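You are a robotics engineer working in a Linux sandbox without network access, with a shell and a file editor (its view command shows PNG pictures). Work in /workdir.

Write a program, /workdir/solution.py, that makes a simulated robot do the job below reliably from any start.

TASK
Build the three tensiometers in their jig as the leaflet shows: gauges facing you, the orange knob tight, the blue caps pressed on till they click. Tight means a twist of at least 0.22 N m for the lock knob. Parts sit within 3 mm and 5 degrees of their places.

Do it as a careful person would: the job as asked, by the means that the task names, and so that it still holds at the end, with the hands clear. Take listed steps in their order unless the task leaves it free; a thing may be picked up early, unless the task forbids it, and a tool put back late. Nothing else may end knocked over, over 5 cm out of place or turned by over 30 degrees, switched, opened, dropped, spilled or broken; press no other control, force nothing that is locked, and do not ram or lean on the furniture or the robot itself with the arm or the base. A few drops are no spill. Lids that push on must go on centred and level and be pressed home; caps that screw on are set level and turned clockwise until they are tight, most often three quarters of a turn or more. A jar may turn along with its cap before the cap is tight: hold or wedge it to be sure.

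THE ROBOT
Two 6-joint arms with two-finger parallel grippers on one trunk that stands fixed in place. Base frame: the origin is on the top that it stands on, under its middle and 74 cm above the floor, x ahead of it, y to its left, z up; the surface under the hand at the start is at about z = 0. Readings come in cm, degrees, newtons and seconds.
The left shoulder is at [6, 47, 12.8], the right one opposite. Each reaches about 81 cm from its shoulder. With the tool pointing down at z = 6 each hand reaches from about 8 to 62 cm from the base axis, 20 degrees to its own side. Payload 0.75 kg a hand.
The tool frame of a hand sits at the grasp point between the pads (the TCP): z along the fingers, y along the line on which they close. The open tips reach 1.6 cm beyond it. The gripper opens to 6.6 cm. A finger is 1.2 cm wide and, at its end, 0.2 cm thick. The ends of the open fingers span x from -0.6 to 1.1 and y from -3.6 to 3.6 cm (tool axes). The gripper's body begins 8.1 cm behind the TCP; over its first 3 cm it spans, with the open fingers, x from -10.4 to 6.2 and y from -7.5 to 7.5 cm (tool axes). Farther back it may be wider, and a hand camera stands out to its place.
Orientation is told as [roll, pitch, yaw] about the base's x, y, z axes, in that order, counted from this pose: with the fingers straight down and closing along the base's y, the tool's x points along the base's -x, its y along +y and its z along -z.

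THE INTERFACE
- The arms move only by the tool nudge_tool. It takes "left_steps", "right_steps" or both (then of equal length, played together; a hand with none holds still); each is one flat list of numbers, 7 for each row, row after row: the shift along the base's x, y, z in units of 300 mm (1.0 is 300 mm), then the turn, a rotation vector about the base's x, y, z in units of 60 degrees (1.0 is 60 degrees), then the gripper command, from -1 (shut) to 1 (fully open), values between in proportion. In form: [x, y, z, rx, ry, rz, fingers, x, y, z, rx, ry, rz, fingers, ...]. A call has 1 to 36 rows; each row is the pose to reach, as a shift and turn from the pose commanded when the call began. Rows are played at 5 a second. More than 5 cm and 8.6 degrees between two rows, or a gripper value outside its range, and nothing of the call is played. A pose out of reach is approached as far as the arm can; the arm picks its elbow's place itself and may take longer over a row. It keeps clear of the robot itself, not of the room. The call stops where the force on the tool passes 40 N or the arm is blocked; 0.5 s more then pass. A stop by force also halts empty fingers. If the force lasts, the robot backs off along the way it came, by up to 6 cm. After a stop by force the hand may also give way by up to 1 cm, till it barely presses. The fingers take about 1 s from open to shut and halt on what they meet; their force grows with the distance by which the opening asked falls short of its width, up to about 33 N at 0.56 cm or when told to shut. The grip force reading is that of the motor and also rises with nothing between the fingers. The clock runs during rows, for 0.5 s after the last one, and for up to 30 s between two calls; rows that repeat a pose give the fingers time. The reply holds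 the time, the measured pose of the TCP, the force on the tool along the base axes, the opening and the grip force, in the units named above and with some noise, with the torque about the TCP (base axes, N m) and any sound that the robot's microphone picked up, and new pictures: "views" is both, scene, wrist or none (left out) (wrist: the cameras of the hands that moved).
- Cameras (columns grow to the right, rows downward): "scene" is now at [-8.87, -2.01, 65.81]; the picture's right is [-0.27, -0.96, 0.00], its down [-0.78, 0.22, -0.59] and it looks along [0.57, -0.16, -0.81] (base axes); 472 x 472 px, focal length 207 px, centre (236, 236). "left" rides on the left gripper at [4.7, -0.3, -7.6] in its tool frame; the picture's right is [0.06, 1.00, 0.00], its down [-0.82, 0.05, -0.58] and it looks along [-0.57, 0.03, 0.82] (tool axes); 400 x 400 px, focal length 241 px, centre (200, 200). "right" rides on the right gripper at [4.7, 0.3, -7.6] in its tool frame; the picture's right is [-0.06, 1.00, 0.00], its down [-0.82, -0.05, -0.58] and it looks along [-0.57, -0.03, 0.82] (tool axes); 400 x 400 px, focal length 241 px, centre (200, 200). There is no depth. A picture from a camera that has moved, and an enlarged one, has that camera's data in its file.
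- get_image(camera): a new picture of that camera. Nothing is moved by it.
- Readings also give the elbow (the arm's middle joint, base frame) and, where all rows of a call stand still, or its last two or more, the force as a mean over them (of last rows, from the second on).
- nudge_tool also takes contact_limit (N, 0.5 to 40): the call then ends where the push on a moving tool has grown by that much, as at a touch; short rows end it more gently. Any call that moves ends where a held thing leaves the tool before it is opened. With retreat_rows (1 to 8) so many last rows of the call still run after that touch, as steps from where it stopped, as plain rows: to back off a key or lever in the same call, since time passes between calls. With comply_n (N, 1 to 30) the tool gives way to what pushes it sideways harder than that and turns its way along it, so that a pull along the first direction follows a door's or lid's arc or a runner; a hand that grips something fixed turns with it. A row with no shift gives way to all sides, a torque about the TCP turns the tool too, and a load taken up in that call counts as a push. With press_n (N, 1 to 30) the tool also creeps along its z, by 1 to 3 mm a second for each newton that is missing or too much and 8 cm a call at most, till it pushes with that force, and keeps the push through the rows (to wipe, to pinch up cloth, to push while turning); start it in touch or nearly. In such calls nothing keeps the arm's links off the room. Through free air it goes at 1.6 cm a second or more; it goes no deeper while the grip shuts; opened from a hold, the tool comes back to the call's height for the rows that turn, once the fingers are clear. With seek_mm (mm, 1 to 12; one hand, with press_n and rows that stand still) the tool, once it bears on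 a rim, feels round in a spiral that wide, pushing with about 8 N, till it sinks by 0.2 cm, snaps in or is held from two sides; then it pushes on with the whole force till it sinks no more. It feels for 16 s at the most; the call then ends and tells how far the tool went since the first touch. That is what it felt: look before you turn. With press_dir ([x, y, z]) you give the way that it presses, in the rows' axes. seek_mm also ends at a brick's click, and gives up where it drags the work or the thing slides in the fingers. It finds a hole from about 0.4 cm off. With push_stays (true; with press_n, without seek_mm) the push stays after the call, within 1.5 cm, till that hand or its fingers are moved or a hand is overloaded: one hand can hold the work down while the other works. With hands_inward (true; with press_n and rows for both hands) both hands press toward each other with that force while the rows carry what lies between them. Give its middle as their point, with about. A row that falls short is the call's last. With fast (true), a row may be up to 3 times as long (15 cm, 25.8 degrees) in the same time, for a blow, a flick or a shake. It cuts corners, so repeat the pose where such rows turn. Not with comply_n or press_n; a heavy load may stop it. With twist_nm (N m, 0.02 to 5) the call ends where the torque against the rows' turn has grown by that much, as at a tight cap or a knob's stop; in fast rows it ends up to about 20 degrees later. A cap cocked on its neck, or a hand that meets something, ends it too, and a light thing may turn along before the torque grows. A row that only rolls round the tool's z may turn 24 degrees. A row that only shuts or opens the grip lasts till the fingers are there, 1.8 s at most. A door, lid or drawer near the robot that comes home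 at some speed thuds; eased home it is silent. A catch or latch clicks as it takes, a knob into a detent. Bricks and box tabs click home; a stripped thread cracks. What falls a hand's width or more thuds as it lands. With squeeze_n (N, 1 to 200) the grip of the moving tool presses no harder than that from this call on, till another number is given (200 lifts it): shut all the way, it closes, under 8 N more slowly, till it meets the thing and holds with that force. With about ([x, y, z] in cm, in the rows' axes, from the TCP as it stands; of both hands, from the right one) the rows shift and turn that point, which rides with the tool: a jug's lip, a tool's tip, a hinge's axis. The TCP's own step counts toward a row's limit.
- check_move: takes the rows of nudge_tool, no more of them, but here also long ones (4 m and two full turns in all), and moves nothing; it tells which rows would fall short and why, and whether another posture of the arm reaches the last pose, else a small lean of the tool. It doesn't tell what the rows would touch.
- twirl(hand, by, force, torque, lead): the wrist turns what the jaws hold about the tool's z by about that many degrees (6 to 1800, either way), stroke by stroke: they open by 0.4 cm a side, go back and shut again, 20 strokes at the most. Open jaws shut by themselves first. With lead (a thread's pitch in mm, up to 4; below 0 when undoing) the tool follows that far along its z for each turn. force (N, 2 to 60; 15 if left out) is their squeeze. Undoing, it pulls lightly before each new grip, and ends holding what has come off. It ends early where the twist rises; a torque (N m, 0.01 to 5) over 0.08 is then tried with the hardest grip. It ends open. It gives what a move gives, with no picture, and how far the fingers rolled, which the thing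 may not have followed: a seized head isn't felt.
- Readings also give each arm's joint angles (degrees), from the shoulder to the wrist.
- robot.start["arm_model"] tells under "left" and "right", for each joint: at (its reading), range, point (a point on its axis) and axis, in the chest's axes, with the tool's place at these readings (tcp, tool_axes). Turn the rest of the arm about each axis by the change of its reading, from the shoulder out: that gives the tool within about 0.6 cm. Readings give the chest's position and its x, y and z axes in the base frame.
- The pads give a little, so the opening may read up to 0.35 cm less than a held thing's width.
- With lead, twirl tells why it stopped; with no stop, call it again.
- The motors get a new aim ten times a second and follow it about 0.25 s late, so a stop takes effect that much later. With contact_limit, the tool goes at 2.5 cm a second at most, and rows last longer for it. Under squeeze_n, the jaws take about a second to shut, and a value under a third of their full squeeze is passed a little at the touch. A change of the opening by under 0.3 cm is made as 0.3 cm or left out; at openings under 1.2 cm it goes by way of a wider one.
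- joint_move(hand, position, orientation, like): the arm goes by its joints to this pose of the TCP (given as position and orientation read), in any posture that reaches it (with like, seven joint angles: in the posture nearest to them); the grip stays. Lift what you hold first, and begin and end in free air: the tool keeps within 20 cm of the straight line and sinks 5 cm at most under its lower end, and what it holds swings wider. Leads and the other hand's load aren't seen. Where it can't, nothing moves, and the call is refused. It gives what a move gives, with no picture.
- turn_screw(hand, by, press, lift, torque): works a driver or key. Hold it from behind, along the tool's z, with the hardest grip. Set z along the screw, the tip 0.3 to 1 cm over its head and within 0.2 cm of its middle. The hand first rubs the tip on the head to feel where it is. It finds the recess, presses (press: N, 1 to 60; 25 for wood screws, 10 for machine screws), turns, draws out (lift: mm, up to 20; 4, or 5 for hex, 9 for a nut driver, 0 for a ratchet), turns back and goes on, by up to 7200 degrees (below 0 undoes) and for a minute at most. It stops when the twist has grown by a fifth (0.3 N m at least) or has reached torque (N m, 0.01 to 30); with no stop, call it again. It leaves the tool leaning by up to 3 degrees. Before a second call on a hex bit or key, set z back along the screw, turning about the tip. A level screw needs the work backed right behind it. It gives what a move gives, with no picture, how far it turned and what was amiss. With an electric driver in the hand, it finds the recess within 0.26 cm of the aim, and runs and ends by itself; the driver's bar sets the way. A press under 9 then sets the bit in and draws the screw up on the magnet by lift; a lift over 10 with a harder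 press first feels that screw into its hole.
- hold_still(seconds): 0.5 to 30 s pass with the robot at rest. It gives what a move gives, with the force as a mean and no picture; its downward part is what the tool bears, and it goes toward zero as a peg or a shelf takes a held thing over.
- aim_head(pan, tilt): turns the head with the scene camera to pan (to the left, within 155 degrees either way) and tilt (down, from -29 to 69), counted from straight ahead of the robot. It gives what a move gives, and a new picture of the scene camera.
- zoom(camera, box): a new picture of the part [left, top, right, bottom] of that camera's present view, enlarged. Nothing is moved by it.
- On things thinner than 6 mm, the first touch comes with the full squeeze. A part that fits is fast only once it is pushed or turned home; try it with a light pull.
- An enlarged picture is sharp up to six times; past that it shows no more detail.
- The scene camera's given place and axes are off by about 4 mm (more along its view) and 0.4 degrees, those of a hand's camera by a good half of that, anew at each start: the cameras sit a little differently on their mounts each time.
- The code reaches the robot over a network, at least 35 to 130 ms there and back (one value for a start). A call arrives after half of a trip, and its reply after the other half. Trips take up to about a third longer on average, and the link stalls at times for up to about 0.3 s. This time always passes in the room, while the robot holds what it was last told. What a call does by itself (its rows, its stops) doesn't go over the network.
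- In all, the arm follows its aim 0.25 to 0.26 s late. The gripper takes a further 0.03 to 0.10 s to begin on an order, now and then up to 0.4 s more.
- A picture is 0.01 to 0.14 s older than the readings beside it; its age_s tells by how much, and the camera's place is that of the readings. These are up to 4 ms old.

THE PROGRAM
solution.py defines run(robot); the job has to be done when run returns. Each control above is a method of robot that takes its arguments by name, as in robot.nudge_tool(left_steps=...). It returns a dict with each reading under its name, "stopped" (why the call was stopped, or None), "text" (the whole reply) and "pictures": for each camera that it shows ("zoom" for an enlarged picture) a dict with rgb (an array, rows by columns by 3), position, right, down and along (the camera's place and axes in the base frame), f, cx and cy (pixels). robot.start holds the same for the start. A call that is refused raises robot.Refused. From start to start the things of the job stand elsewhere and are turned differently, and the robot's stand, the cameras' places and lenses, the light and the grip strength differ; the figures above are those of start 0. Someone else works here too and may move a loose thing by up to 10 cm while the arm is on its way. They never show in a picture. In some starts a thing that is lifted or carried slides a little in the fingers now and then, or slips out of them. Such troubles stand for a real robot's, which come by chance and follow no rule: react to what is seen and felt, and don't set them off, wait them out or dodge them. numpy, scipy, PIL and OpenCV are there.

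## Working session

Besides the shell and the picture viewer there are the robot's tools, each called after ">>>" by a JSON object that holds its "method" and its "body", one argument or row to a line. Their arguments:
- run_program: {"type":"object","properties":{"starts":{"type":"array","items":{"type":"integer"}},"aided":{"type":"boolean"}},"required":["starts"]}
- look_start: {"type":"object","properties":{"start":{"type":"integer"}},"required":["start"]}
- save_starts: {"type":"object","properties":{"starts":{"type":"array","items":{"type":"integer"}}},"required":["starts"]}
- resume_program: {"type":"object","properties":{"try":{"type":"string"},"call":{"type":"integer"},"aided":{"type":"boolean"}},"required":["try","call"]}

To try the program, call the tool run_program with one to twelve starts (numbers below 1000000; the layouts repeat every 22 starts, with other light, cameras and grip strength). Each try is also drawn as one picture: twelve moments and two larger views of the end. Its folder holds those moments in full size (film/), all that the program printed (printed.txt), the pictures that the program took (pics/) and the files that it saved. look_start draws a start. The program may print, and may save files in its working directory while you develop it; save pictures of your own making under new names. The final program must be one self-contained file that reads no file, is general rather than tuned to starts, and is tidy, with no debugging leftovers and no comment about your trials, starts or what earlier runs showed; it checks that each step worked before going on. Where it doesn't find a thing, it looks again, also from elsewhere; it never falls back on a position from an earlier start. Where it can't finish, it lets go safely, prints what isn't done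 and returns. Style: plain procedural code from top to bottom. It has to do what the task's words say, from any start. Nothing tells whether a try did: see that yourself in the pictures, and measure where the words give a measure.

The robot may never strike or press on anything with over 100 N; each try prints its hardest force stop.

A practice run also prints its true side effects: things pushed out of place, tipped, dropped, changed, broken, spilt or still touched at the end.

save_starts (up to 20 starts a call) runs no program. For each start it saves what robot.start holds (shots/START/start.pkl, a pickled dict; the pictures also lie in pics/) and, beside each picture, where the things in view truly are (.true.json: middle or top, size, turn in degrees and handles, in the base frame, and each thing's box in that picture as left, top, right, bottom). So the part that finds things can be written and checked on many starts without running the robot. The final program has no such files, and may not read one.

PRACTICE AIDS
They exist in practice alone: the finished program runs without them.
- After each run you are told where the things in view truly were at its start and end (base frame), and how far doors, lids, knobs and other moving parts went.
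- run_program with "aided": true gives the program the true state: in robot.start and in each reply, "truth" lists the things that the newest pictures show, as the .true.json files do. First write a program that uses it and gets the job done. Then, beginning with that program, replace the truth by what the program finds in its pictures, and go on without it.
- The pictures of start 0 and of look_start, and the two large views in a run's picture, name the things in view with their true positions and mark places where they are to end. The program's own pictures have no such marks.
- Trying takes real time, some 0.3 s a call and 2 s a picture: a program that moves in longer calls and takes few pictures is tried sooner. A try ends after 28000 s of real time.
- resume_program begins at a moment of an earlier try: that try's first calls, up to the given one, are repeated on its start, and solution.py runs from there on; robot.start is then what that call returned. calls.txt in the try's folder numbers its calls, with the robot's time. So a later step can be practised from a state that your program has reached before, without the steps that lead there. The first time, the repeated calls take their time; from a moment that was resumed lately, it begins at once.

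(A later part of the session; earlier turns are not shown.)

```bash
cd /workdir && cat src/a_*.py src/b_*.py src/c_*.py
```

```text
"""Builds three tensiometers in their jig.

Lengths are in cm, angles in radians unless a name says otherwise. The program keeps a model of the
things, the arms and the cameras, with one covariance for all of it, and corrects that model by the
edges in each picture. Every part is looked at before it is taken, in the hand, and after it is set.
"""
import cv2
import numpy as np
from scipy.spatial import ConvexHull
from scipy.spatial.transform import Rotation

DEG = np.pi / 180
X, Y, Z = np.eye(3)
HANDS = ('left', 'right')

link = {}     # the robot, its newest reply and the random numbers
world = {}    # name: parent, pose in the parent, shape, and slot in the covariance
arms = {}     # hand: geometry, readings, error terms and the commanded state
belief = {}   # the covariance, and each camera's colour of the mat


# ---------------------------------------------------------------- frames

def frame(rotvec=(0, 0, 0), at=(0, 0, 0)):
    T = np.eye(4)
    T[:3, :3] = cv2.Rodrigues(np.array(rotvec, float))[0]
    T[:3, 3] = at
    return T


def shift(x=0, y=0, z=0):
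    return frame(at=(x, y, z))


def inv(T):
    return np.linalg.inv(T)


def apply(T, points):
    return np.asarray(points, float) @ T[:3, :3].T + T[:3, 3]


def moved(T, step):
    """T after a shift and a turn along its own axes."""
    return T @ frame(step[3:], step[:3])


def difference(A, B):
    """The shift and the turn, along the outer axes, that lead from B to A."""
    return np.r_[A[:3, 3] - B[:3, 3], Rotation.from_matrix(A[:3, :3] @ B[:3, :3].T).as_rotvec()]


def displaced(T, step):
    """T after a shift and a turn along the outer axes."""
    out = frame(step[3:]) @ T
    out[:3, 3] = T[:3, 3] + step[:3]
    return out


def adjoint(T):
    R = T[:3, :3]
    return np.block([[R, np.cross(T[:3, 3], R.T).T], [np.zeros((3, 3)), R]])


def pointing(heading, lean):
    """The tool pointing down, then leant toward a heading; its camera lies on the low side."""
    return frame(Z * heading) @ frame(Y * (np.pi - lean))


def tilt_of(T):
    return np.arccos(np.clip(T[2, 2], -1, 1))


def yaw_of(T):
    return np.arctan2(T[1, 0], T[0, 0])


def norm(v):
    return np.linalg.norm(v, axis=-1)


# ---------------------------------------------------------------- shapes

def rod(radius, low, high, base=np.eye(4), bore=0, rings=None, sides=True, colour=None):
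    """A cylinder or tube along z; rings are the (radius, z) of the circles that show on it."""
    rings = [(radius, low), (radius, high)] if rings is None else rings
    return dict(base=base, radius=radius, span=(low, high), bore=bore, rings=rings, sides=sides, colour=colour)


def hull(corners, lines=(), colour=None):
    """A convex solid; lines are the pairs of corners between which an edge shows."""
    corners = np.array(corners, float)
    planes = np.unique(ConvexHull(corners).equations.round(6), axis=0)
    return dict(corners=corners, planes=planes, lines=lines, colour=colour)


def block(low, high, colour=None):
    corners = [(x, y, z) for x in (low[0], high[0]) for y in (low[1], high[1]) for z in (low[2], high[2])]
    lines = [(i, i + bit) for bit in (1, 2, 4) for i in range(8) if not i & bit]
    return hull(corners, lines if colour else (), colour)


def circle(radius, z, count):
    angle = np.arange(count) * 2 * np.pi / count
    return np.c_[radius * np.cos(angle), radius * np.sin(angle), np.full(count, z)]


def outline(shape, eye, spacing):
    """Points on the edges and contours that an eye could see, and the edges' directions there."""
    points, directions = [np.zeros((0, 3))], [np.zeros((0, 3))]
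    for solid in shape:
        if 'planes' in solid:
            lines = [solid['corners'][list(pair)] for pair in solid['lines']]
        else:
            base, radius, lines = solid['base'], solid['radius'], []
            for ring, z in solid['rings']:
                around = circle(ring, z, max(10, int(2 * np.pi * ring / spacing)))
                points.append(apply(base, around))
                directions.append(np.cross(Z, around) / ring @ base[:3, :3].T)
            x, y, _ = apply(inv(base), eye)
            for side in (-1, 1) if solid['sides'] else ():
                angle = np.arctan2(y, x) + side * np.arccos(min(1, radius / np.hypot(x, y)))
                lines.append(apply(base, [(radius * np.cos(angle), radius * np.sin(angle), z) for z in solid['span']]))
        for a, b in lines:
            count = max(2, int(norm(b - a) / spacing))
            points.append(a + np.outer((np.arange(count) + 0.5) / count, b - a))
            directions.append(np.tile((b - a) / norm(b - a), (count, 1)))
    return np.vstack(points), np.vstack(directions)


def hides(shape, eye, points, margin):
    """Which of the points the shape, grown by a margin, hides from the eye."""
    hidden = np.zeros(len(points), bool)
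    for solid in shape:
        if 'planes' in solid:
            normals, offsets = solid['planes'][:, :3], solid['planes'][:, 3] - margin
            rate = (points - eye) @ normals.T + 1e-9
            crossing = -(normals @ eye + offsets) / rate
            hidden |= np.where(rate < 0, crossing, 0).max(1).clip(0) < np.where(rate > 0, crossing, 1).min(1).clip(None, 1)
            continue
        back = inv(solid['base'])
        start = apply(back, eye)
        ray = apply(back, points) - start + 1e-9
        square = ray[:, 0] ** 2 + ray[:, 1] ** 2
        nearest = -(ray[:, :2] @ start[:2]) / square
        outer, inner = (np.sqrt((nearest ** 2 - (start[:2] @ start[:2] - radius ** 2) / square).clip(0))
                        for radius in (solid['radius'] + margin, max(0, solid['bore'] - margin)))
        ends = (np.add(solid['span'], (-margin, margin))[:, None] - start[2]) / ray[:, 2]
        enter = np.maximum(ends.min(0), nearest - outer).clip(0)
        leave = np.minimum(ends.max(0), nearest + outer).clip(None, 1)
        hidden |= (enter < leave) & ((solid['bore'] == 0) | (enter < nearest - inner) | (leave > nearest + inner))
    return hidden


def distance_to(shape, points):
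    """About how far each point lies outside the shape."""
    out = np.full(len(points), np.inf)
    for solid in shape:
        if 'planes' in solid:
            far = (points @ solid['planes'][:, :3].T + solid['planes'][:, 3]).max(1)
        else:
            own = apply(inv(solid['base']), points)
            beside = norm(own[:, :2]) - solid['radius']
            beyond = np.maximum(solid['span'][0] - own[:, 2], own[:, 2] - solid['span'][1])
            far = np.where((beside > 0) & (beyond > 0), np.hypot(beside, beyond), np.maximum(beside, beyond))
        out = np.minimum(out, far)
    return out


def skin(shape, spacing):
    """Points spread over the surface of a shape."""
    points = []
    for solid in shape:
        if 'planes' in solid:
            for a, b, c in solid['corners'][ConvexHull(solid['corners']).simplices]:
                count = 1 + int(max(norm(b - a), norm(c - a), norm(c - b)) / spacing)
                points += [[a + ((b - a) * i + (c - a) * j) / count] for i in range(count + 1) for j in range(count + 1 - i)]
        else:
            for z in np.linspace(*solid['span'], 2 + int(np.ptp(solid['span']) / spacing)):
                points.append(apply(solid['base'], circle(solid['radius'], z, 6 + int(6 * solid['radius'] / spacing))))
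    points = np.vstack(points)
    return points[np.unique((points * 2 / spacing).round(), axis=0, return_index=True)[1]]


# ---------------------------------------------------------------- the things of the job
# Each has its origin in the middle of its underside, its front toward -x and its length along y.
# It is searched for by its first colour, and known again by its last.

STATIONS = {'red': 7.5, 'yellow': 0, 'green': -7.5}
SHAFT_LENGTH = {'red': 7.5, 'yellow': 9.5, 'green': 11.5}
PLATE_TOP, POST_TOP, POST_Y, BOARD_TOP, BAR_THICKNESS = 1.6, 10.5, 13.5, 1.58, 1.2
STUDS = ((-POST_Y, 13.04), (POST_Y, 12.25))

JIG = [block((-4.43, -15.43, 0), (4.43, 15.43, 1.54), 'grey')]
JIG += [rod(1.9, 1.54, 4.57, shift(y=y), 1.35, [(1.9, 1.54), (1.9, 4.57), (1.35, 4.57), (1.15, 4.37)]) for y in STATIONS.values()]
JIG += [rod(0.895, 1.54, 10.48, shift(y=y)) for y in (POST_Y, -POST_Y)]
JIG += [rod(0.29, 10.48, top - 0.15, shift(y=y), rings=[(0.2, top)]) for y, top in STUDS]

SHAFT_BOARD = [block((-7.46, -9.45, 0), (7.46, 9.45, 1.53), 'wood')]
SHAFT_BOARD += [rod(1.8, 1.53, 3.59, shift(-4.2, y), 1.3, [(1.8, 1.53), (1.8, 3.59), (1.3, 3.59)]) for y in (6.2, 0, -6.2)]
GAUGE_BOARD = [block((-3.96, -10.45, 0), (3.96, 10.45, 1.52), 'wood')]

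BAR = [block((-2, -15, 0), (2, 15, BAR_THICKNESS), 'dark')]
BAR += [rod(radius, BAR_THICKNESS, BAR_THICKNESS, shift(y=y), rings=[(radius, BAR_THICKNESS)], sides=False)
        for y, radius in ((POST_Y, 0.365), (7.5, 1.205), (0, 1.205), (-7.5, 1.205), (-POST_Y, 0.365))]

TIP = [rod(1.1, 0.6, 4.2, rings=(), colour='white'), rod(1.1, 4.2, 5.0, colour='black'),
       rod(0.75, 5.0, 6.35, rings=[(0.6, 6.5), (0.75, 6.35)], colour='black')]
HEAD = [rod(1.5, 0, 4.42, rings=[(1.15, 0), (1.5, 0), (1.5, 4.42)], colour='white'), rod(0.79, 4.42, 5.42),
        rod(1.87, 2.09, 3.45, frame(-Y * np.pi / 2, (0, 0, 2.67)), rings=[(1.87, 2.09), (1.78, 3.51)])]
KNOB = [rod(1.43, 0.75, 2.02, rings=[(1.43, 0.75), (1.43, 2.02), (0.32, 2.18)], colour='orange'), rod(0.8, 0, 0.75, rings=[(0.8, 0), (0.32, 0)])]
CAP = [rod(1.2, 0, 1.61, rings=[(0.85, 0), (1.2, 0), (1.2, 1.61), (1.02, 1.78)], colour='blue')]


def shaft_shape(colour):
    top = SHAFT_LENGTH[colour]
    return [rod(1.1, 0, top - 0.15, rings=[(0.775, 0), (1.1, 0), (1.1, top - 0.15), (0.775, top)], colour=colour)]


def finger_shape(opening, side):
    """One finger in the tool's frame; only the edges at its end are tracked."""
    blade = [(0.86, 0.0, 1.72), (-0.17, 0.0, 1.69), (-2.74, 0.715, -5.36), (2.08, 0.47, -3.98), (1.79, 2.746, -3.57), (-2.4, 2.6, -5.36)]
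    root = [(x, y, z) for y in (0.55, 2.7) for x, z in ((2.08, -3.98), (2.7, -4.6), (2.8, -5.4), (2.2, -8.1), (-2.0, -8.1), (-2.7, -5.5))]
    return [hull([(x, side * (y + opening / 2), z) for x, y, z in corners], lines)
            for corners, lines in ((blade, ((0, 1), (1, 2), (0, 4))), (root, ()))]


PALM = [block((-2.6, -7.5, -11.1), (3.5, 7.5, -8.1)), block((-2.6, -3, -20), (2.6, 3, -11.1)),
        block((-10.4, -2.3, -15), (-2.6, 2.3, -9))]
HAND_CAMERA = [block((3.2, -1.5, -10), (6.2, 1.5, -7))]
ARM_FOOT = [rod(10.2, -12.8, -12, rings=(), sides=False), rod(6.6, -12, -5, rings=(), sides=False),
            rod(4.5, -5, 2.5, rings=(), sides=False)]
MAST = [rod(4, 0, 2, rings=(), sides=False), rod(2.3, 0, 45, frame(-Y * 14 * DEG), rings=(), sides=False)]
FOOT_GUARD, MAST_GUARD = [rod(11.2, -12.8, -4.5)], [rod(6.4, 0, 4.4), rod(4.7, 0, 45, frame(-Y * 14 * DEG))]

# Bounds on brightness, red against blue and green against both, as logarithms relative to the mat.
COLOURS = {'red': ((-2.5, 1.0, -1.5), (0.6, 4, -0.15)), 'yellow': ((-1.5, 1.0, 0.25), (1.2, 4, 1.5)),
           'green': ((-2, -0.3, 0.25), (0.6, 0.8, 1.5)), 'blue': ((-2, -3, -0.35), (0.8, -0.3, 0.25)),
           'orange': ((-1.3, 0.9, -0.15), (1, 4, 0.36)), 'wood': ((-1, 0.6, -0.12), (0.6, 1.3, 0.18)),
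           'grey': ((-0.6, 0.15, -0.1), (0.8, 0.6, 0.15)), 'dark': ((-1.3, 0.1, -0.12), (-0.25, 0.55, 0.1)),
           'white': ((-0.7, 0.15, -0.1), (1.3, 0.95, 0.2)), 'black': ((-4, -0.4, -0.5), (-0.8, 1.6, 0.5)),
           'paper': ((0.25, 0.15, -0.1), (1.5, 0.7, 0.15))}


# ---------------------------------------------------------------- the arms
# Joints: waist, upper arm from the vertical, elbow, forearm roll, wrist pitch, wrist roll.

JOINT_AXES = (Z, Y, Y, Z, Y, Z)
JOINT_LOW = np.array([-75.5, -88, 0, -172, 8, -172]) * DEG
JOINT_HIGH = np.array([75.5, 80, 164, 172, 123, 172]) * DEG
LINK_MASS = np.array([0, 0.8, 0.75, 0, 0.95, 0])


def chain(hand, joints):
    """The frames of the six joints and of the tool."""
    T, frames = shift(*arms[hand]['shoulder']), []
    for axis, angle, length in zip(JOINT_AXES, joints, arms[hand]['lengths']):
        frames.append(T @ frame(axis * angle))
        T = frames[-1] @ shift(z=length)
    return frames + [T]


def joints_for(hand, T):
    """The joints that bring the tool to T with the wrist bent forward; the elbow is 0 if out of reach."""
    _, upper, fore, _, last, _ = arms[hand]['lengths']
    x, y, z = T[:3, 3] - last * T[:3, 2] - arms[hand]['shoulder']
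    elbow = np.arccos(np.clip((x * x + y * y + z * z - upper ** 2 - fore ** 2) / (2 * upper * fore), -1, 1))
    waist = np.arctan2(y, x)
    shoulder = np.arctan2(np.hypot(x, y), z) - np.arctan2(fore * np.sin(elbow), upper + fore * np.cos(elbow))
    M = (frame(Z * waist) @ frame(Y * (shoulder + elbow))).T @ T
    return np.array([waist, shoulder, elbow, np.arctan2(M[1, 2], M[0, 2]), tilt_of(M), np.arctan2(M[2, 1], -M[2, 0])])


def twists(frames):
    """How a turn of each joint moves the tool's frame, about the origin."""
    axes = np.array([T[:3, :3] @ axis for T, axis in zip(frames, JOINT_AXES)])
    return np.c_[np.cross([T[:3, 3] for T in frames[:6]], axes), axes].T


def weight_torques(hand, joints):
    """The torque of the arm's own weight on each joint, in N m."""
    frames = chain(hand, joints)
    centres = np.array([(a[:3, 3] + b[:3, 3]) / 2 for a, b in zip(frames, frames[1:])])
    centres[4] = apply(frames[6], (-1, 0, -11))
    loads = np.c_[np.outer(LINK_MASS, -Z), np.cross(centres, -Z) * LINK_MASS[:, None]] * 0.098
    return np.einsum('ij,ji->i', np.cumsum(loads[::-1], 0)[::-1], twists(frames))


def tool_at(hand, joints):
    """Where the tool truly is when the joints read so."""
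    return chain(hand, joints + arms[hand]['offsets'])[6] @ world[hand]['local']


def joints_to_read(hand, T):
    """What the joints will read when the tool truly is at T."""
    return joints_for(hand, T @ inv(world[hand]['local'])) - arms[hand]['offsets']


# ---------------------------------------------------------------- the model

def spread(across, up, tilt_deg, turn_deg):
    return np.array([across, across, up, tilt_deg * DEG, tilt_deg * DEG, turn_deg * DEG])


PLAY = spread(0.035, 0.035, 0.1, 0.1)


def new_slot(deviations):
    size = len(belief['covariance'])
    belief['covariance'] = np.pad(belief['covariance'], (0, len(deviations)))
    belief['covariance'][size:, size:] = np.diag(np.square(deviations))
    return slice(size, size + len(deviations))


def put(name, parent, local, deviations, shape=None):
    """Enters a thing in the model, or sets it anew, forgetting what was known of its place."""
    if name not in world:
        world[name] = dict(slot=new_slot(deviations), shape=shape or [])
    world[name].update(parent=parent, local=local)
    slot, covariance = world[name]['slot'], belief['covariance']
    covariance[slot, :] = covariance[:, slot] = 0
    covariance[slot, slot] = np.diag(np.square(deviations))


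def loosen(name, deviations, axes=None):
    """Takes in that a thing may have moved against its parent, along its own axes or about the pose given."""
    A, slot = np.eye(6) if axes is None else adjoint(inv(pose(name)) @ axes), world[name]['slot']
    belief['covariance'][slot, slot] += A @ np.diag(np.square(deviations)) @ A.T


def attach(name, parent):
    """Hands a thing over to another parent, where it is."""
    T, carry = pose(name), np.eye(len(belief['covariance']))
    carry[world[name]['slot']] = inv(adjoint(T)) @ (sensitivity(name) - sensitivity(parent))
    belief['covariance'] = carry @ belief['covariance'] @ carry.T
    world[name].update(parent=parent, local=inv(pose(parent)) @ T)


def pose(name):
    if name is None:
        return np.eye(4)
    if name in HANDS:
        return tool_at(name, arms[name]['joints'])
    return pose(world[name]['parent']) @ world[name]['local']


def sensitivity(name):
    """How the errors of the model move a thing, as twists about the origin."""
    if name is None:
        return np.zeros((6, len(belief['covariance'])))
    J = sensitivity(world[name]['parent'])
    J[:, world[name]['slot']] = adjoint(pose(name))
    if name in HANDS:
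        J[:, arms[name]['slot']] = twists(chain(name, arms[name]['joints'] + arms[name]['offsets']))
    return J


def correct(errors):
    for node in world.values():
        node['local'] = moved(node['local'], errors[node['slot']])
    for arm in arms.values():
        arm['offsets'] = arm['offsets'] + errors[arm['slot']]


def riders(name):
    """A thing and all that rides on it."""
    return [name] + [rider for child, node in world.items() if node['parent'] == name for rider in riders(child)]


def hand_shape(opening):
    return finger_shape(opening, -1) + finger_shape(opening, 1) + PALM


def arm_shape(hand, joints):
    frames, lengths = chain(hand, joints), arms[hand]['lengths']
    return [rod(3, 0, lengths[1] + 2, frames[1] @ frame(-Y * 11 * DEG)), rod(3.8, -7, lengths[2] + 3, frames[2])]


def note_pose(hand, T):
    """Takes in a reading of the tool's pose; what the joints' offsets don't explain fades as the arm moves on."""
    arm = arms[hand]
    joints = arm['coarse joints'].copy()
    for _ in range(2):
        frames = chain(hand, joints)
        J = inv(adjoint(frames[6])) @ twists(frames)
        J, miss = J * (scale := spread(1, 1, 500, 500))[:, None], difference(inv(frames[6]) @ T, np.eye(4)) * scale
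        joints += np.linalg.solve(J.T @ J + 0.01 * np.eye(6), J.T @ miss)
    keep = np.exp(-norm(joints - arm['joints']) / (60 * DEG))
    arm['joints'] = joints
    world[hand]['local'] = moved(np.eye(4), keep * difference(world[hand]['local'], np.eye(4)))
    slot = world[hand]['slot']
    belief['covariance'][slot, :] *= keep
    belief['covariance'][:, slot] *= keep
    loosen(hand, PLAY * np.sqrt(1 - keep ** 2))


def tool_reading(reply, hand):
    R = Rotation.from_euler('xyz', reply[hand + '_orientation'], degrees=True)
    return frame(R.as_rotvec(), reply[hand + '_position']) @ pointing(0, 0)


def joint_reading(reply, hand):
    side = -1 if hand == 'left' else 1
    return np.delete(reply[hand + '_joint angles'], 2) * DEG * (side, 1, 1, side, 1, side)


def camera_reading(picture):
    R = Rotation.from_matrix(np.c_[picture['right'], picture['down'], picture['along']])
    return frame(R.as_rotvec(), picture['position'])


def note(reply):
    """Takes in the readings of a reply."""
    link['reply'] = reply
    link['snapped'] |= any(sound in reply['text'].partition('heard')[2] for sound in ('snap', 'click'))
    for hand, arm in arms.items():
        arm['coarse joints'] = joint_reading(reply, hand) + arm['zero']
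        note_pose(hand, tool_reading(reply, hand))
        if reply[hand + '_finger_gap'] != arm.get('opening'):
            arm['opening'] = reply[hand + '_finger_gap']
            world[hand]['shape'] = hand_shape(arm['opening'])
    return reply


def begin(robot):
    """Sets up the model of the robot from its first readings."""
    start = robot.start
    for table in (link, world, arms, belief):
        table.clear()
    link.update(robot=robot, pictures=start['pictures'], random=np.random.default_rng(0), snapped=False, worker=None)
    belief.update(covariance=np.zeros((0, 0)), mat={})
    for hand in HANDS:
        model = start['arm_model'][hand]
        shoulder, elbow, wrist = np.array(model['point'])[[1, 3, 5]]
        arm = arms[hand] = dict(shoulder=start['chest position'] + shoulder @ start['chest axes'],
                                lengths=(0, norm(elbow - shoulder), norm(wrist - elbow), 0, norm(model['tcp'] - wrist), 0),
                                slot=new_slot(np.array([1.5, 0.5, 0.5, 4, 3, 3]) * DEG),
                                offsets=np.zeros(6), way=np.zeros(6), grip=1.0)
        arm['joints'] = joints_for(hand, tool_reading(start, hand))
        arm['zero'] = arm['joints'] - joint_reading(start, hand)
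        arm['aim'] = command_for(hand, arm['joints'])
        arm['mount'] = inv(tool_reading(start, hand)) @ camera_reading(start['pictures'][hand])
        put(hand, None, np.eye(4), PLAY)
        put(hand + ' camera', hand, arm['mount'], spread(0.2, 0.35, 0.2, 0.2))
        put(hand + ' foot', None, shift(*arm['shoulder']), np.zeros(6), ARM_FOOT)
    put('mast', None, np.eye(4), np.zeros(6), MAST)
    note(start)
```

```bash
cd /workdir && cat src/d_*.py src/e_*.py
```

```text
# ---------------------------------------------------------------- seeing

def view_of(camera, picture):
    if camera in HANDS:
        note_pose(camera, camera_reading(picture) @ inv(arms[camera]['mount']))
    rgb = picture['rgb'].astype(np.float32)
    return dict(camera=camera + ' camera', f=picture['f'], centre=np.array([picture['cx'], picture['cy']]) - 0.5,
                size=len(rgb), maps={}, smooth=cv2.GaussianBlur(rgb, (0, 0), 0.7),
                light=cv2.GaussianBlur((rgb / 255) ** 2.2, (0, 0), 0.7))


def project(view, points):
    """The pixels of points that are given in the camera's frame."""
    return view['f'] * points[..., :2] / np.maximum(points[..., 2:], 1e-3) + view['centre']


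def sample(image, pixels):
    index = np.clip(pixels + 0.5, 0, len(image) - 1).astype(int)
    return image[index[..., 1], index[..., 0]]


def colour_features(view):
    if 'features' not in view:
        red, green, blue = np.moveaxis(np.log(view['smooth'] + 5), 2, 0)
        view['features'] = np.dstack([(red + green + blue) / 3, red - blue, green - (red + blue) / 2])
    return view['features']


def colour_mask(view, colour, shade=0.0):
    """The pixels of a colour; shade widens the bounds on their brightness."""
    if (colour, shade) not in view['maps']:
        features = colour_features(view) - belief['mat'][view['camera']]
        low, high = np.add(COLOURS[colour], np.outer((-shade, shade / 2), X))
        view['maps'][colour, shade] = ((features > low) & (features < high)).all(2)
    return view['maps'][colour, shade]


def edge_maps(view, blur):
    """For twelve directions, how much of an edge runs across that direction near each pixel."""
    if 'sharp' not in view['maps']:
        image, maps = np.log(view['smooth'] + 25), []
        right, down = cv2.Sobel(image, cv2.CV_32F, 1, 0) / 8, cv2.Sobel(image, cv2.CV_32F, 0, 1) / 8
        rr, rd, dd = (right * right).sum(2), (right * down).sum(2), (down * down).sum(2)
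        for angle in np.arange(12) * np.pi / 12:
            c, s = float(np.cos(angle)), float(np.sin(angle))
            across = (c * c * rr + 2 * c * s * rd + s * s * dd).clip(0)
            maps.append(((np.sqrt(across) - 1.5 * np.sqrt((rr + dd - across).clip(0)) - 0.01) / 0.05).clip(0, 1))
        view['maps']['sharp'] = maps
    if blur not in view['maps']:
        view['maps'][blur] = np.array([cv2.GaussianBlur(one, (0, 0), blur) for one in view['maps']['sharp']])
    return view['maps'][blur]


def nearest_edges(view, pixels, normals, reach):
    """How far along each normal the best edge lies, in pixels, and how clear it is (0 to 1)."""
    steps = np.arange(-2 * reach - 2, 2 * reach + 3) / 2
    along = normals[:, ::-1] * (-1, 1)
    profile = 0
    for aside in (-1.5, 0, 1.5):
        grid = ((pixels + aside * along)[:, None] + steps[:, None] * normals[:, None]).astype(np.float32)
        profile = profile + cv2.remap(view['light'], grid, None, cv2.INTER_CUBIC, borderMode=cv2.BORDER_REPLICATE) / 3
    level = profile.mean(1, keepdims=True).clip(1e-4) ** (1 / 2.2)
    slope = norm((profile[:, 2:] - profile[:, :-2]) / (2.2 * (level + 0.02) ** 1.2)) / (level.mean(2) + 0.1)
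    before, middle, after = slope[:, :-2], slope[:, 1:-1], slope[:, 2:]
    peaks = (middle >= before) & (middle > after) & (middle > 0.035)
    best = np.arange(len(pixels)), (peaks * np.sqrt(middle) * np.exp(-(steps[2:-2] / (0.8 * reach)) ** 2)).argmax(1)
    offsets = steps[2:-2][best[1]] + 0.25 * (before - after)[best] / np.minimum((before - 2 * middle + after)[best], -1e-6)
    return offsets * peaks[best], (middle[best] / 0.12).clip(0, 1) * peaks[best]


def in_sight(view, points, but=()):
    """Which points lie in the picture with nothing of the model, but the things named, before them."""
    C = pose(view['camera'])
    own = apply(inv(C), points)
    pixels = project(view, own)
    seen = (own[:, 2] > 1) & (pixels.min(1) > 4) & (pixels.max(1) < view['size'] - 5) & (points[:, 2] > -0.3)
    for hand in HANDS:
        seen[seen] = ~hides(arm_shape(hand, arms[hand]['joints']), C[:3, 3], points[seen], 0)
    for name, node in world.items():
        if name not in but and node['shape'] and seen.any():
            back, shape, margin = inv(pose(name)), node['shape'], -0.03
            if name in HANDS:
                shape, margin = (shape, 0.08) if view['camera'] == name + ' camera' else (shape + HAND_CAMERA, 0.4)
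            seen[seen] = ~hides(shape, apply(back, C[:3, 3]), apply(back, points[seen]), margin)
    return seen


def visible_edges(view, name, T, group=False):
    """Points and directions of the edges that the view would show of a thing at T, in the thing's frame."""
    eye = apply(inv(T), pose(view['camera'])[:3, 3])
    parts = [(world[rider]['shape'], inv(pose(name)) @ pose(rider)) for rider in (riders(name) if group else [name])]
    edges = [(outline(shape, apply(inv(at), eye), 4 * max(norm(eye), 8) / view['f']), at) for shape, at in parts]
    points = np.vstack([apply(at, points) for (points, _), at in edges])
    directions = np.vstack([directions @ at[:3, :3].T for (_, directions), at in edges])
    seen = in_sight(view, apply(T, points), riders(name))
    for rider in riders(name):
        back = inv(pose(rider)) @ pose(name)
        seen[seen] = ~hides(world[rider]['shape'], apply(back, eye), apply(back, points[seen]), -0.03)
    return points[seen], directions[seen]


def edge_geometry(view, T, points, directions):
    """The edges' pixels and normals, and how a step of the thing moves them along these normals."""
    M = inv(pose(view['camera'])) @ T
    own = apply(M, points)
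    pixels = project(view, own)
    along = project(view, apply(M, points + 0.01 * directions)) - pixels
    normals = along[:, ::-1] * (1, -1) / (norm(along)[:, None] + 1e-12)
    gradient = np.c_[normals, -(normals * own[:, :2]).sum(1) / own[:, 2]] * view['f'] / own[:, 2:] @ M[:3, :3]
    return pixels, normals, np.c_[gradient, np.cross(points, gradient)]


def coloured(name, which):
    """The solids of a thing that have its first colour (0) or its last (-1)."""
    solids = [solid for solid in world[name]['shape'] if solid['colour']]
    return [solid for solid in solids if solid['colour'] == solids[which]['colour']]


def colour_probes(view, name, T):
    """Points well within what would show of a thing's coloured solids, and the mask of that colour."""
    solids = coloured(name, -1)
    if 'probes' not in solids[0]:
        solids[0]['probes'] = skin(solids, 0.7 if 'radius' in solids[0] else 2.0)
    points = solids[0]['probes']
    points = points[~hides(world[name]['shape'], apply(inv(T), pose(view['camera'])[:3, 3]), points, -0.05)]
    points = points[in_sight(view, apply(T, points), [name])]
    return 0.8 * points + 0.2 * points.sum(0) / max(1, len(points)), colour_mask(view, solids[0]['colour'], 0.5)


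def search(view, name, T, covariance):
    """Tries many poses near T and gives the step to the one that agrees best with the picture."""
    points, directions = visible_edges(view, name, T, group=name not in HANDS)
    if len(points) < 8:
        return np.zeros(6)
    points, directions = points[::1 + len(points) // 200], directions[::1 + len(points) // 200]
    _, normals, J = edge_geometry(view, T, points, directions)
    effect = J.T @ J / len(J)
    doubt = np.sqrt(np.trace(effect @ covariance))
    if doubt < 1.5:
        return np.zeros(6)
    bins = np.round(np.arctan2(normals[:, 1], normals[:, 0]) * 12 / np.pi).astype(int) % 12
    weights = (np.bincount(bins // 2)[bins // 2] + 8.0) ** -0.5
    probes, mask = colour_probes(view, name, T) if name not in HANDS else (np.zeros((0, 3)), None)
    M, random = inv(pose(view['camera'])) @ T, link['random']
    precision = inv(covariance)
    steps = random.normal(size=(2500 if doubt > 4 else 600, 6)) @ np.linalg.cholesky(covariance).T * 1.2
    for blur in [blur for blur in (8, 4, 2) if blur < doubt / 1.5] + [1.2]:
        R = M[:3, :3] @ Rotation.from_rotvec(steps[:, 3:]).as_matrix()
        pixels = project(view, np.vstack([points, probes]) @ R.transpose(0, 2, 1) + apply(M, steps[:, :3])[:, None])
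        index = np.clip(pixels[:, :len(points)] + 0.5, 0, view['size'] - 1).astype(int)
        scores = edge_maps(view, blur)[bins, index[..., 1], index[..., 0]] @ weights
        scores *= np.exp(-0.008 * ((steps @ precision) * steps).sum(1))
        if len(probes):
            scores *= 0.3 + sample(mask, pixels[:, len(points):]).mean(1)
        best = steps[np.argsort(-scores)[:30]]
        scatter = np.linalg.cholesky(inv(effect / blur ** 2 + 4 * precision))
        steps = np.vstack([best, np.repeat(best, 30, 0) + 0.7 * random.normal(size=(900, 6)) @ scatter.T])
    return best[0]


def match(view, name, T, covariance):
    """Fits a thing near T to the picture. Gives the step, what the edges tell of it, and how well it fits."""
    step = search(view, name, T, covariance)
    points, directions = visible_edges(view, name, moved(T, step))
    if len(points) < 12:
        return None
    for reach in (5, 4, 3, 2, 2):
        pixels, normals, J = edge_geometry(view, moved(T, step), points, directions)
        J[:, :3] = J[:, :3] @ frame(step[3:])[:3, :3].T
        offsets, clarity = nearest_edges(view, pixels, normals, reach)
        weights = clarity / (1 + (offsets / (0.35 * reach)) ** 2) / (0.4 * reach) ** 2
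        information, pull = J.T @ (J * weights[:, None]), J.T @ (weights * (offsets + J @ step))
        step = covariance @ np.linalg.solve(np.eye(6) + information @ covariance, pull)
    colour = 1.0
    if name not in HANDS:
        probes, mask = colour_probes(view, name, moved(T, step))
        if len(probes):
            colour = sample(mask, project(view, apply(inv(pose(view['camera'])) @ moved(T, step), probes))).mean()
    return dict(step=step, information=information, pull=pull, count=len(points), colour=colour,
                fit=np.mean(np.sqrt(clarity) * np.exp(-(offsets / 1.2) ** 2)))


def agrees(found, least):
    return found['fit'] > least and found['colour'] > 0.3


def track(view, name, within=None, least=0.28):
    """Corrects the model by a thing's edges. True if it shows, False if it is not there, None if it is hidden."""
    T, covariance = pose(name), belief['covariance']
    J = inv(adjoint(T)) @ (sensitivity(name) - sensitivity(view['camera']))
    ray = np.r_[apply(inv(T), pose(view['camera'])[:3, 3]), 0, 0, 0]
    flaws = np.diag(spread(0.012, 0.012, 0.12, 0.12) ** 2) + np.outer(ray, ray) * 0.002 ** 2
    expected = J @ covariance @ J.T + flaws
    found = match(view, name, T, expected if within is None else within)
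    if found is None or not agrees(found, least):
        return found and False
    gain = covariance @ J.T @ inv(np.eye(6) + found['information'] @ expected)
    correct(gain @ found['pull'])
    covariance = covariance - gain @ found['information'] @ J @ covariance
    belief['covariance'] = (covariance + covariance.T) / 2
    return True


def box_round(camera, points):
    """The square of a camera's picture that holds these points; without points, the whole picture."""
    first = link['pictures'][camera]
    size = len(first['rgb'])
    if points is None:
        return [0, 0, size, size]
    lens = dict(f=first['f'], centre=np.array([first['cx'], first['cy']]))
    pixels = project(lens, apply(inv(pose(camera + ' camera')), points)).clip(0, size)
    half = np.clip(np.ptp(pixels, axis=0).max() / 2 + 6, size / 10, size / 2)
    middle = np.clip((pixels.min(0) + pixels.max(0)) / 2, half, size - half)
    return [int(edge) for edge in np.r_[middle - half, middle + half]]


def snap(camera, box=None):
    return view_of(camera, link['robot'].zoom(camera=camera, box=box or box_round(camera, None))['pictures']['zoom'])


# ---------------------------------------------------------------- finding things

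UPRIGHT = np.eye(4)
ON_PEG = spread(0.04, 0.01, 0.6, 0)
LOST = shift(z=-200)


def is_known(name):
    return pose(name)[2, 3] > -50


def learn_mat(view):
    """Notes the mat's colour as this camera shows it."""
    points = np.mgrid[8:46:1.5, -66:40:1.5, 0:1].reshape(3, -1).T
    points = points[in_sight(view, points)]
    pixels = project(view, apply(inv(pose(view['camera'])), points))
    belief['mat'][view['camera']] = np.median(sample(colour_features(view), pixels), 0)


def rays_through(view, rows, columns):
    return np.c_[(np.c_[columns, rows] - view['centre']) / view['f'], np.ones(len(rows))] @ pose(view['camera'])[:3, :3].T


def with_changes(view, first):
    """A copy of a view that notes where it differs, by more than a shadow, from an earlier one."""
    change = cv2.GaussianBlur(colour_features(view) - colour_features(first), (0, 0), 1.5)
    return dict(view, changed=(change[..., 0] > 0.25) | (norm(change[..., 1:]) > 0.2))


def unexplained(view, colour):
    """A copy of a view in which a colour counts only where no known thing accounts for it.
    In a view of changes it counts only where they are, and what stands still accounts for none."""
    mask = colour_mask(view, colour) & view.get('changed', True)
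    eye = pose(view['camera'])[:3, 3]
    far = eye + 200 * rays_through(view, rows, columns)
    for name in (*SEATS, *HANDS) if 'changed' in view else world:
        if world[name]['shape'] and is_known(name):
            covered = hides(world[name]['shape'], apply(inv(pose(name)), eye), apply(inv(pose(name)), far), 0.3)
            mask[rows[covered], columns[covered]] = False
    mask = cv2.morphologyEx(mask.astype(np.uint8), cv2.MORPH_OPEN, np.ones((3, 3)))
    return dict(view, maps={(colour, 0.0): mask, (colour, 0.5): cv2.dilate(mask, np.ones((3, 3)))})


def patches(view, mask, height):
    """The middles and areas of the patches of a mask, taken to lie at this height over the table."""
    count, labels = cv2.connectedComponents(cv2.dilate(mask, np.ones((3, 3))))
    eye, rays = pose(view['camera'])[:3, 3], rays_through(view, rows, columns)
    depths = (eye[2] - height) / (-rays[:, 2]).clip(0.05)
    points, areas = eye + rays * depths[:, None], (depths / view['f']) ** 2 / (-rays[:, 2]).clip(0.05)
    near = (np.abs(points[:, 0] - 25) < 33) & (np.abs(points[:, 1] + 12) < 66)
    members = [near & (labels[rows, columns] == label) for label in range(1, count)]
    return [(np.average(points[member], 0, areas[member]), areas[member].sum()) for member in members if member.any()]


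def is_round(name):
    return all('radius' in solid and np.allclose(solid['base'], np.eye(4)) for solid in world[name]['shape'])


def resting(name, rest, level):
    """A thing's pose when it lies in this way at this level."""
    return shift(z=level - apply(rest, skin(world[name]['shape'], 0.7))[:, 2].min()) @ rest


def turned_about(name, rest, eye, spot):
    """A thing that lies in this way, turned every way round, with its coloured part in line with an eye and a spot."""
    yaws = [0] if is_round(name) and abs(rest[2, 2]) > 0.99 else range(-60, 91, 30) if name in ('jig', 'bar') else range(0, 360, 30)
    middle = apply(rest, skin(coloured(name, 0), 0.7).mean(0))
    spot = eye + (spot - eye) * (middle[2] - eye[2]) / (spot[2] - eye[2])
    return [frame(Z * yaw * DEG, spot) @ shift(*-middle) @ rest for yaw in yaws]


def guesses(view, name, rests):
    """Poses in which a thing might lie under the patches of its colour."""
    body = skin(coloured(name, 0), 0.7)
    mask, sizes = colour_mask(view, coloured(name, 0)[0]['colour']), np.sort(np.ptp(body, axis=0))
    return [T for rest in rests for spot, area in patches(view, mask, apply(rest, body.mean(0))[2])
            if 0.2 * sizes[0] * sizes[1] + 0.1 * sizes[1] * sizes[2] < area < 3 * sizes[1] * sizes[2]
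            for T in turned_about(name, rest, pose(view['camera'])[:3, 3], spot)]


def sightings(view, name, poses, tilt_deg):
    """Fits a thing to a view from each of these poses; gives those that hold and are borne by something, with a score."""
    whole, things, found = skin(world[name]['shape'], 1.0), obstacles(HANDS[0], riders(name) + ['leaflet', *HANDS]), []
    doubt = spread(0.4 + 0.06 * np.ptp(whole, axis=0).max(), 0.1 + tilt_deg / 18, tilt_deg, 12)
    for T in poses:
        if clearance(apply(T, whole), things) > 1:
            continue
        world[name].update(parent=None, local=T)
        axes = adjoint(inv(T) @ shift(*apply(T, whole.mean(0))))
        fitted = match(view, name, T, axes @ np.diag(doubt ** 2) @ axes.T)
        if fitted and agrees(fitted, 0.55 if view['camera'] == 'scene camera' else 0.68 if name in SEATS else 0.35):
            T = world[name]['local'] = moved(T, fitted['step'])
            length = fitted['count'] * norm(T[:3, 3] - pose(view['camera'])[:3, 3]) / view['f']
            if clearance(apply(T, whole), things) < 0.8 and clearance(apply(T, whole), things, table=False) > -0.8:
                found.append((fitted['fit'] ** 2 * fitted['colour'] * group_fit(view, name) * np.sqrt(length), T, view))
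    world[name]['local'] = LOST
    return found


def best_of(found):
    return max(found, key=lambda sighting: sighting[0])[1:]


def adopt(name, T, view, deviations):
    """Enters a thing in the model where a view shows it."""
    put(name, None, T, deviations)
    loosen_on_table(name, 4, 15)
    return track(view, name, np.diag(spread(0.2, 0.2, 1, 1) ** 2)) or forget(name)


def search_for(name, views, rests, tilt_deg):
    views = [unexplained(view, coloured(name, 0)[0]['colour']) for view in views]
    return [found for view in views for found in sightings(view, name, guesses(view, name, rests), tilt_deg)]


def find(name, views):
    """Searches the views for a thing that stands flat on the table, and enters it in the model."""
    found = search_for(name, views, [UPRIGHT], 0.6)
    if not found:
        return False
    T, view = best_of(found)
    return adopt(name, frame(Z * yaw_of(T), T[:3, 3] * (1, 1, 0)), view, np.zeros(6))


def forget(name):
    put(name, None, LOST, np.zeros(6))


def lose(name):
    """Takes in that a thing is no longer where it was thought to be."""
    node = world[name]
    node['last seen'] = pose(name)[:3, 3]
    if node['parent'] not in HANDS:
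        node['home'] = node['parent'], node['local']
    forget(name)


def group_fit(view, name):
    """The share of the edges of a thing and its riders that the picture bears out."""
    pixels, normals, _ = edge_geometry(view, pose(name), *visible_edges(view, name, pose(name), group=True))
    return np.mean(nearest_edges(view, pixels, normals, 2)[1]) if len(pixels) else 0


def loosen_on_table(name, across, turn_deg):
    """Takes in that a thing may have slid and turned on the table."""
    loosen(name, spread(across, 0.01, 0.05, turn_deg), shift(*pose(name)[:3, 3]))


def list_things():
    """Enters all things in the model, as yet unfound; the parts ride on their boards."""
    for name, shape in (('jig', JIG), ('shaft board', SHAFT_BOARD), ('gauge board', GAUGE_BOARD), ('bar', BAR), ('knob', KNOB)):
        put(name, None, LOST, np.zeros(6), shape)
    for index, colour in enumerate(('green', 'red', 'yellow')):
        put(f'tip {index}', 'shaft board', shift(-4.2, 6.2 * (1 - index), BOARD_TOP), spread(0.08, 0.03, 2, 0), TIP)
        put(f'{colour} shaft', 'shaft board', shift(4.2, 6.2 * (1 - index), BOARD_TOP), ON_PEG, shaft_shape(colour))
        put(f'head {index}', 'gauge board', shift(1.2, 7 * (1 - index), BOARD_TOP), ON_PEG + spread(0, 0, 0, 12), HEAD)
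        put(f'cap {index}', None, LOST, np.zeros(6), CAP)


def mark_leaflet(view):
    """Enters the leaflet's stand as an obstacle that leans back from where its white foot begins."""
    points = np.mgrid[36:75:0.5, -90:50:1.0, 0:1].reshape(3, -1).T
    points = points[in_sight(view, points)]
    white = cv2.morphologyEx(colour_mask(view, 'paper').astype(np.uint8), cv2.MORPH_OPEN, np.ones((5, 5)))
    points = points[sample(white, project(view, apply(inv(pose(view['camera'])), points))) > 0]
    if len(points) > 100:
        foot = np.percentile(points[:, 0], 0.5)
        left = np.percentile(points[points[:, 0] < foot + 6, 1], 99) + 2
        corners = [(x, y, z) for y in (0, -48) for x, z in ((0, 0), (20, 0), (9, 28), (14, 28))]
        put('leaflet', None, shift(foot, left), np.zeros(6), [hull(corners)])
```

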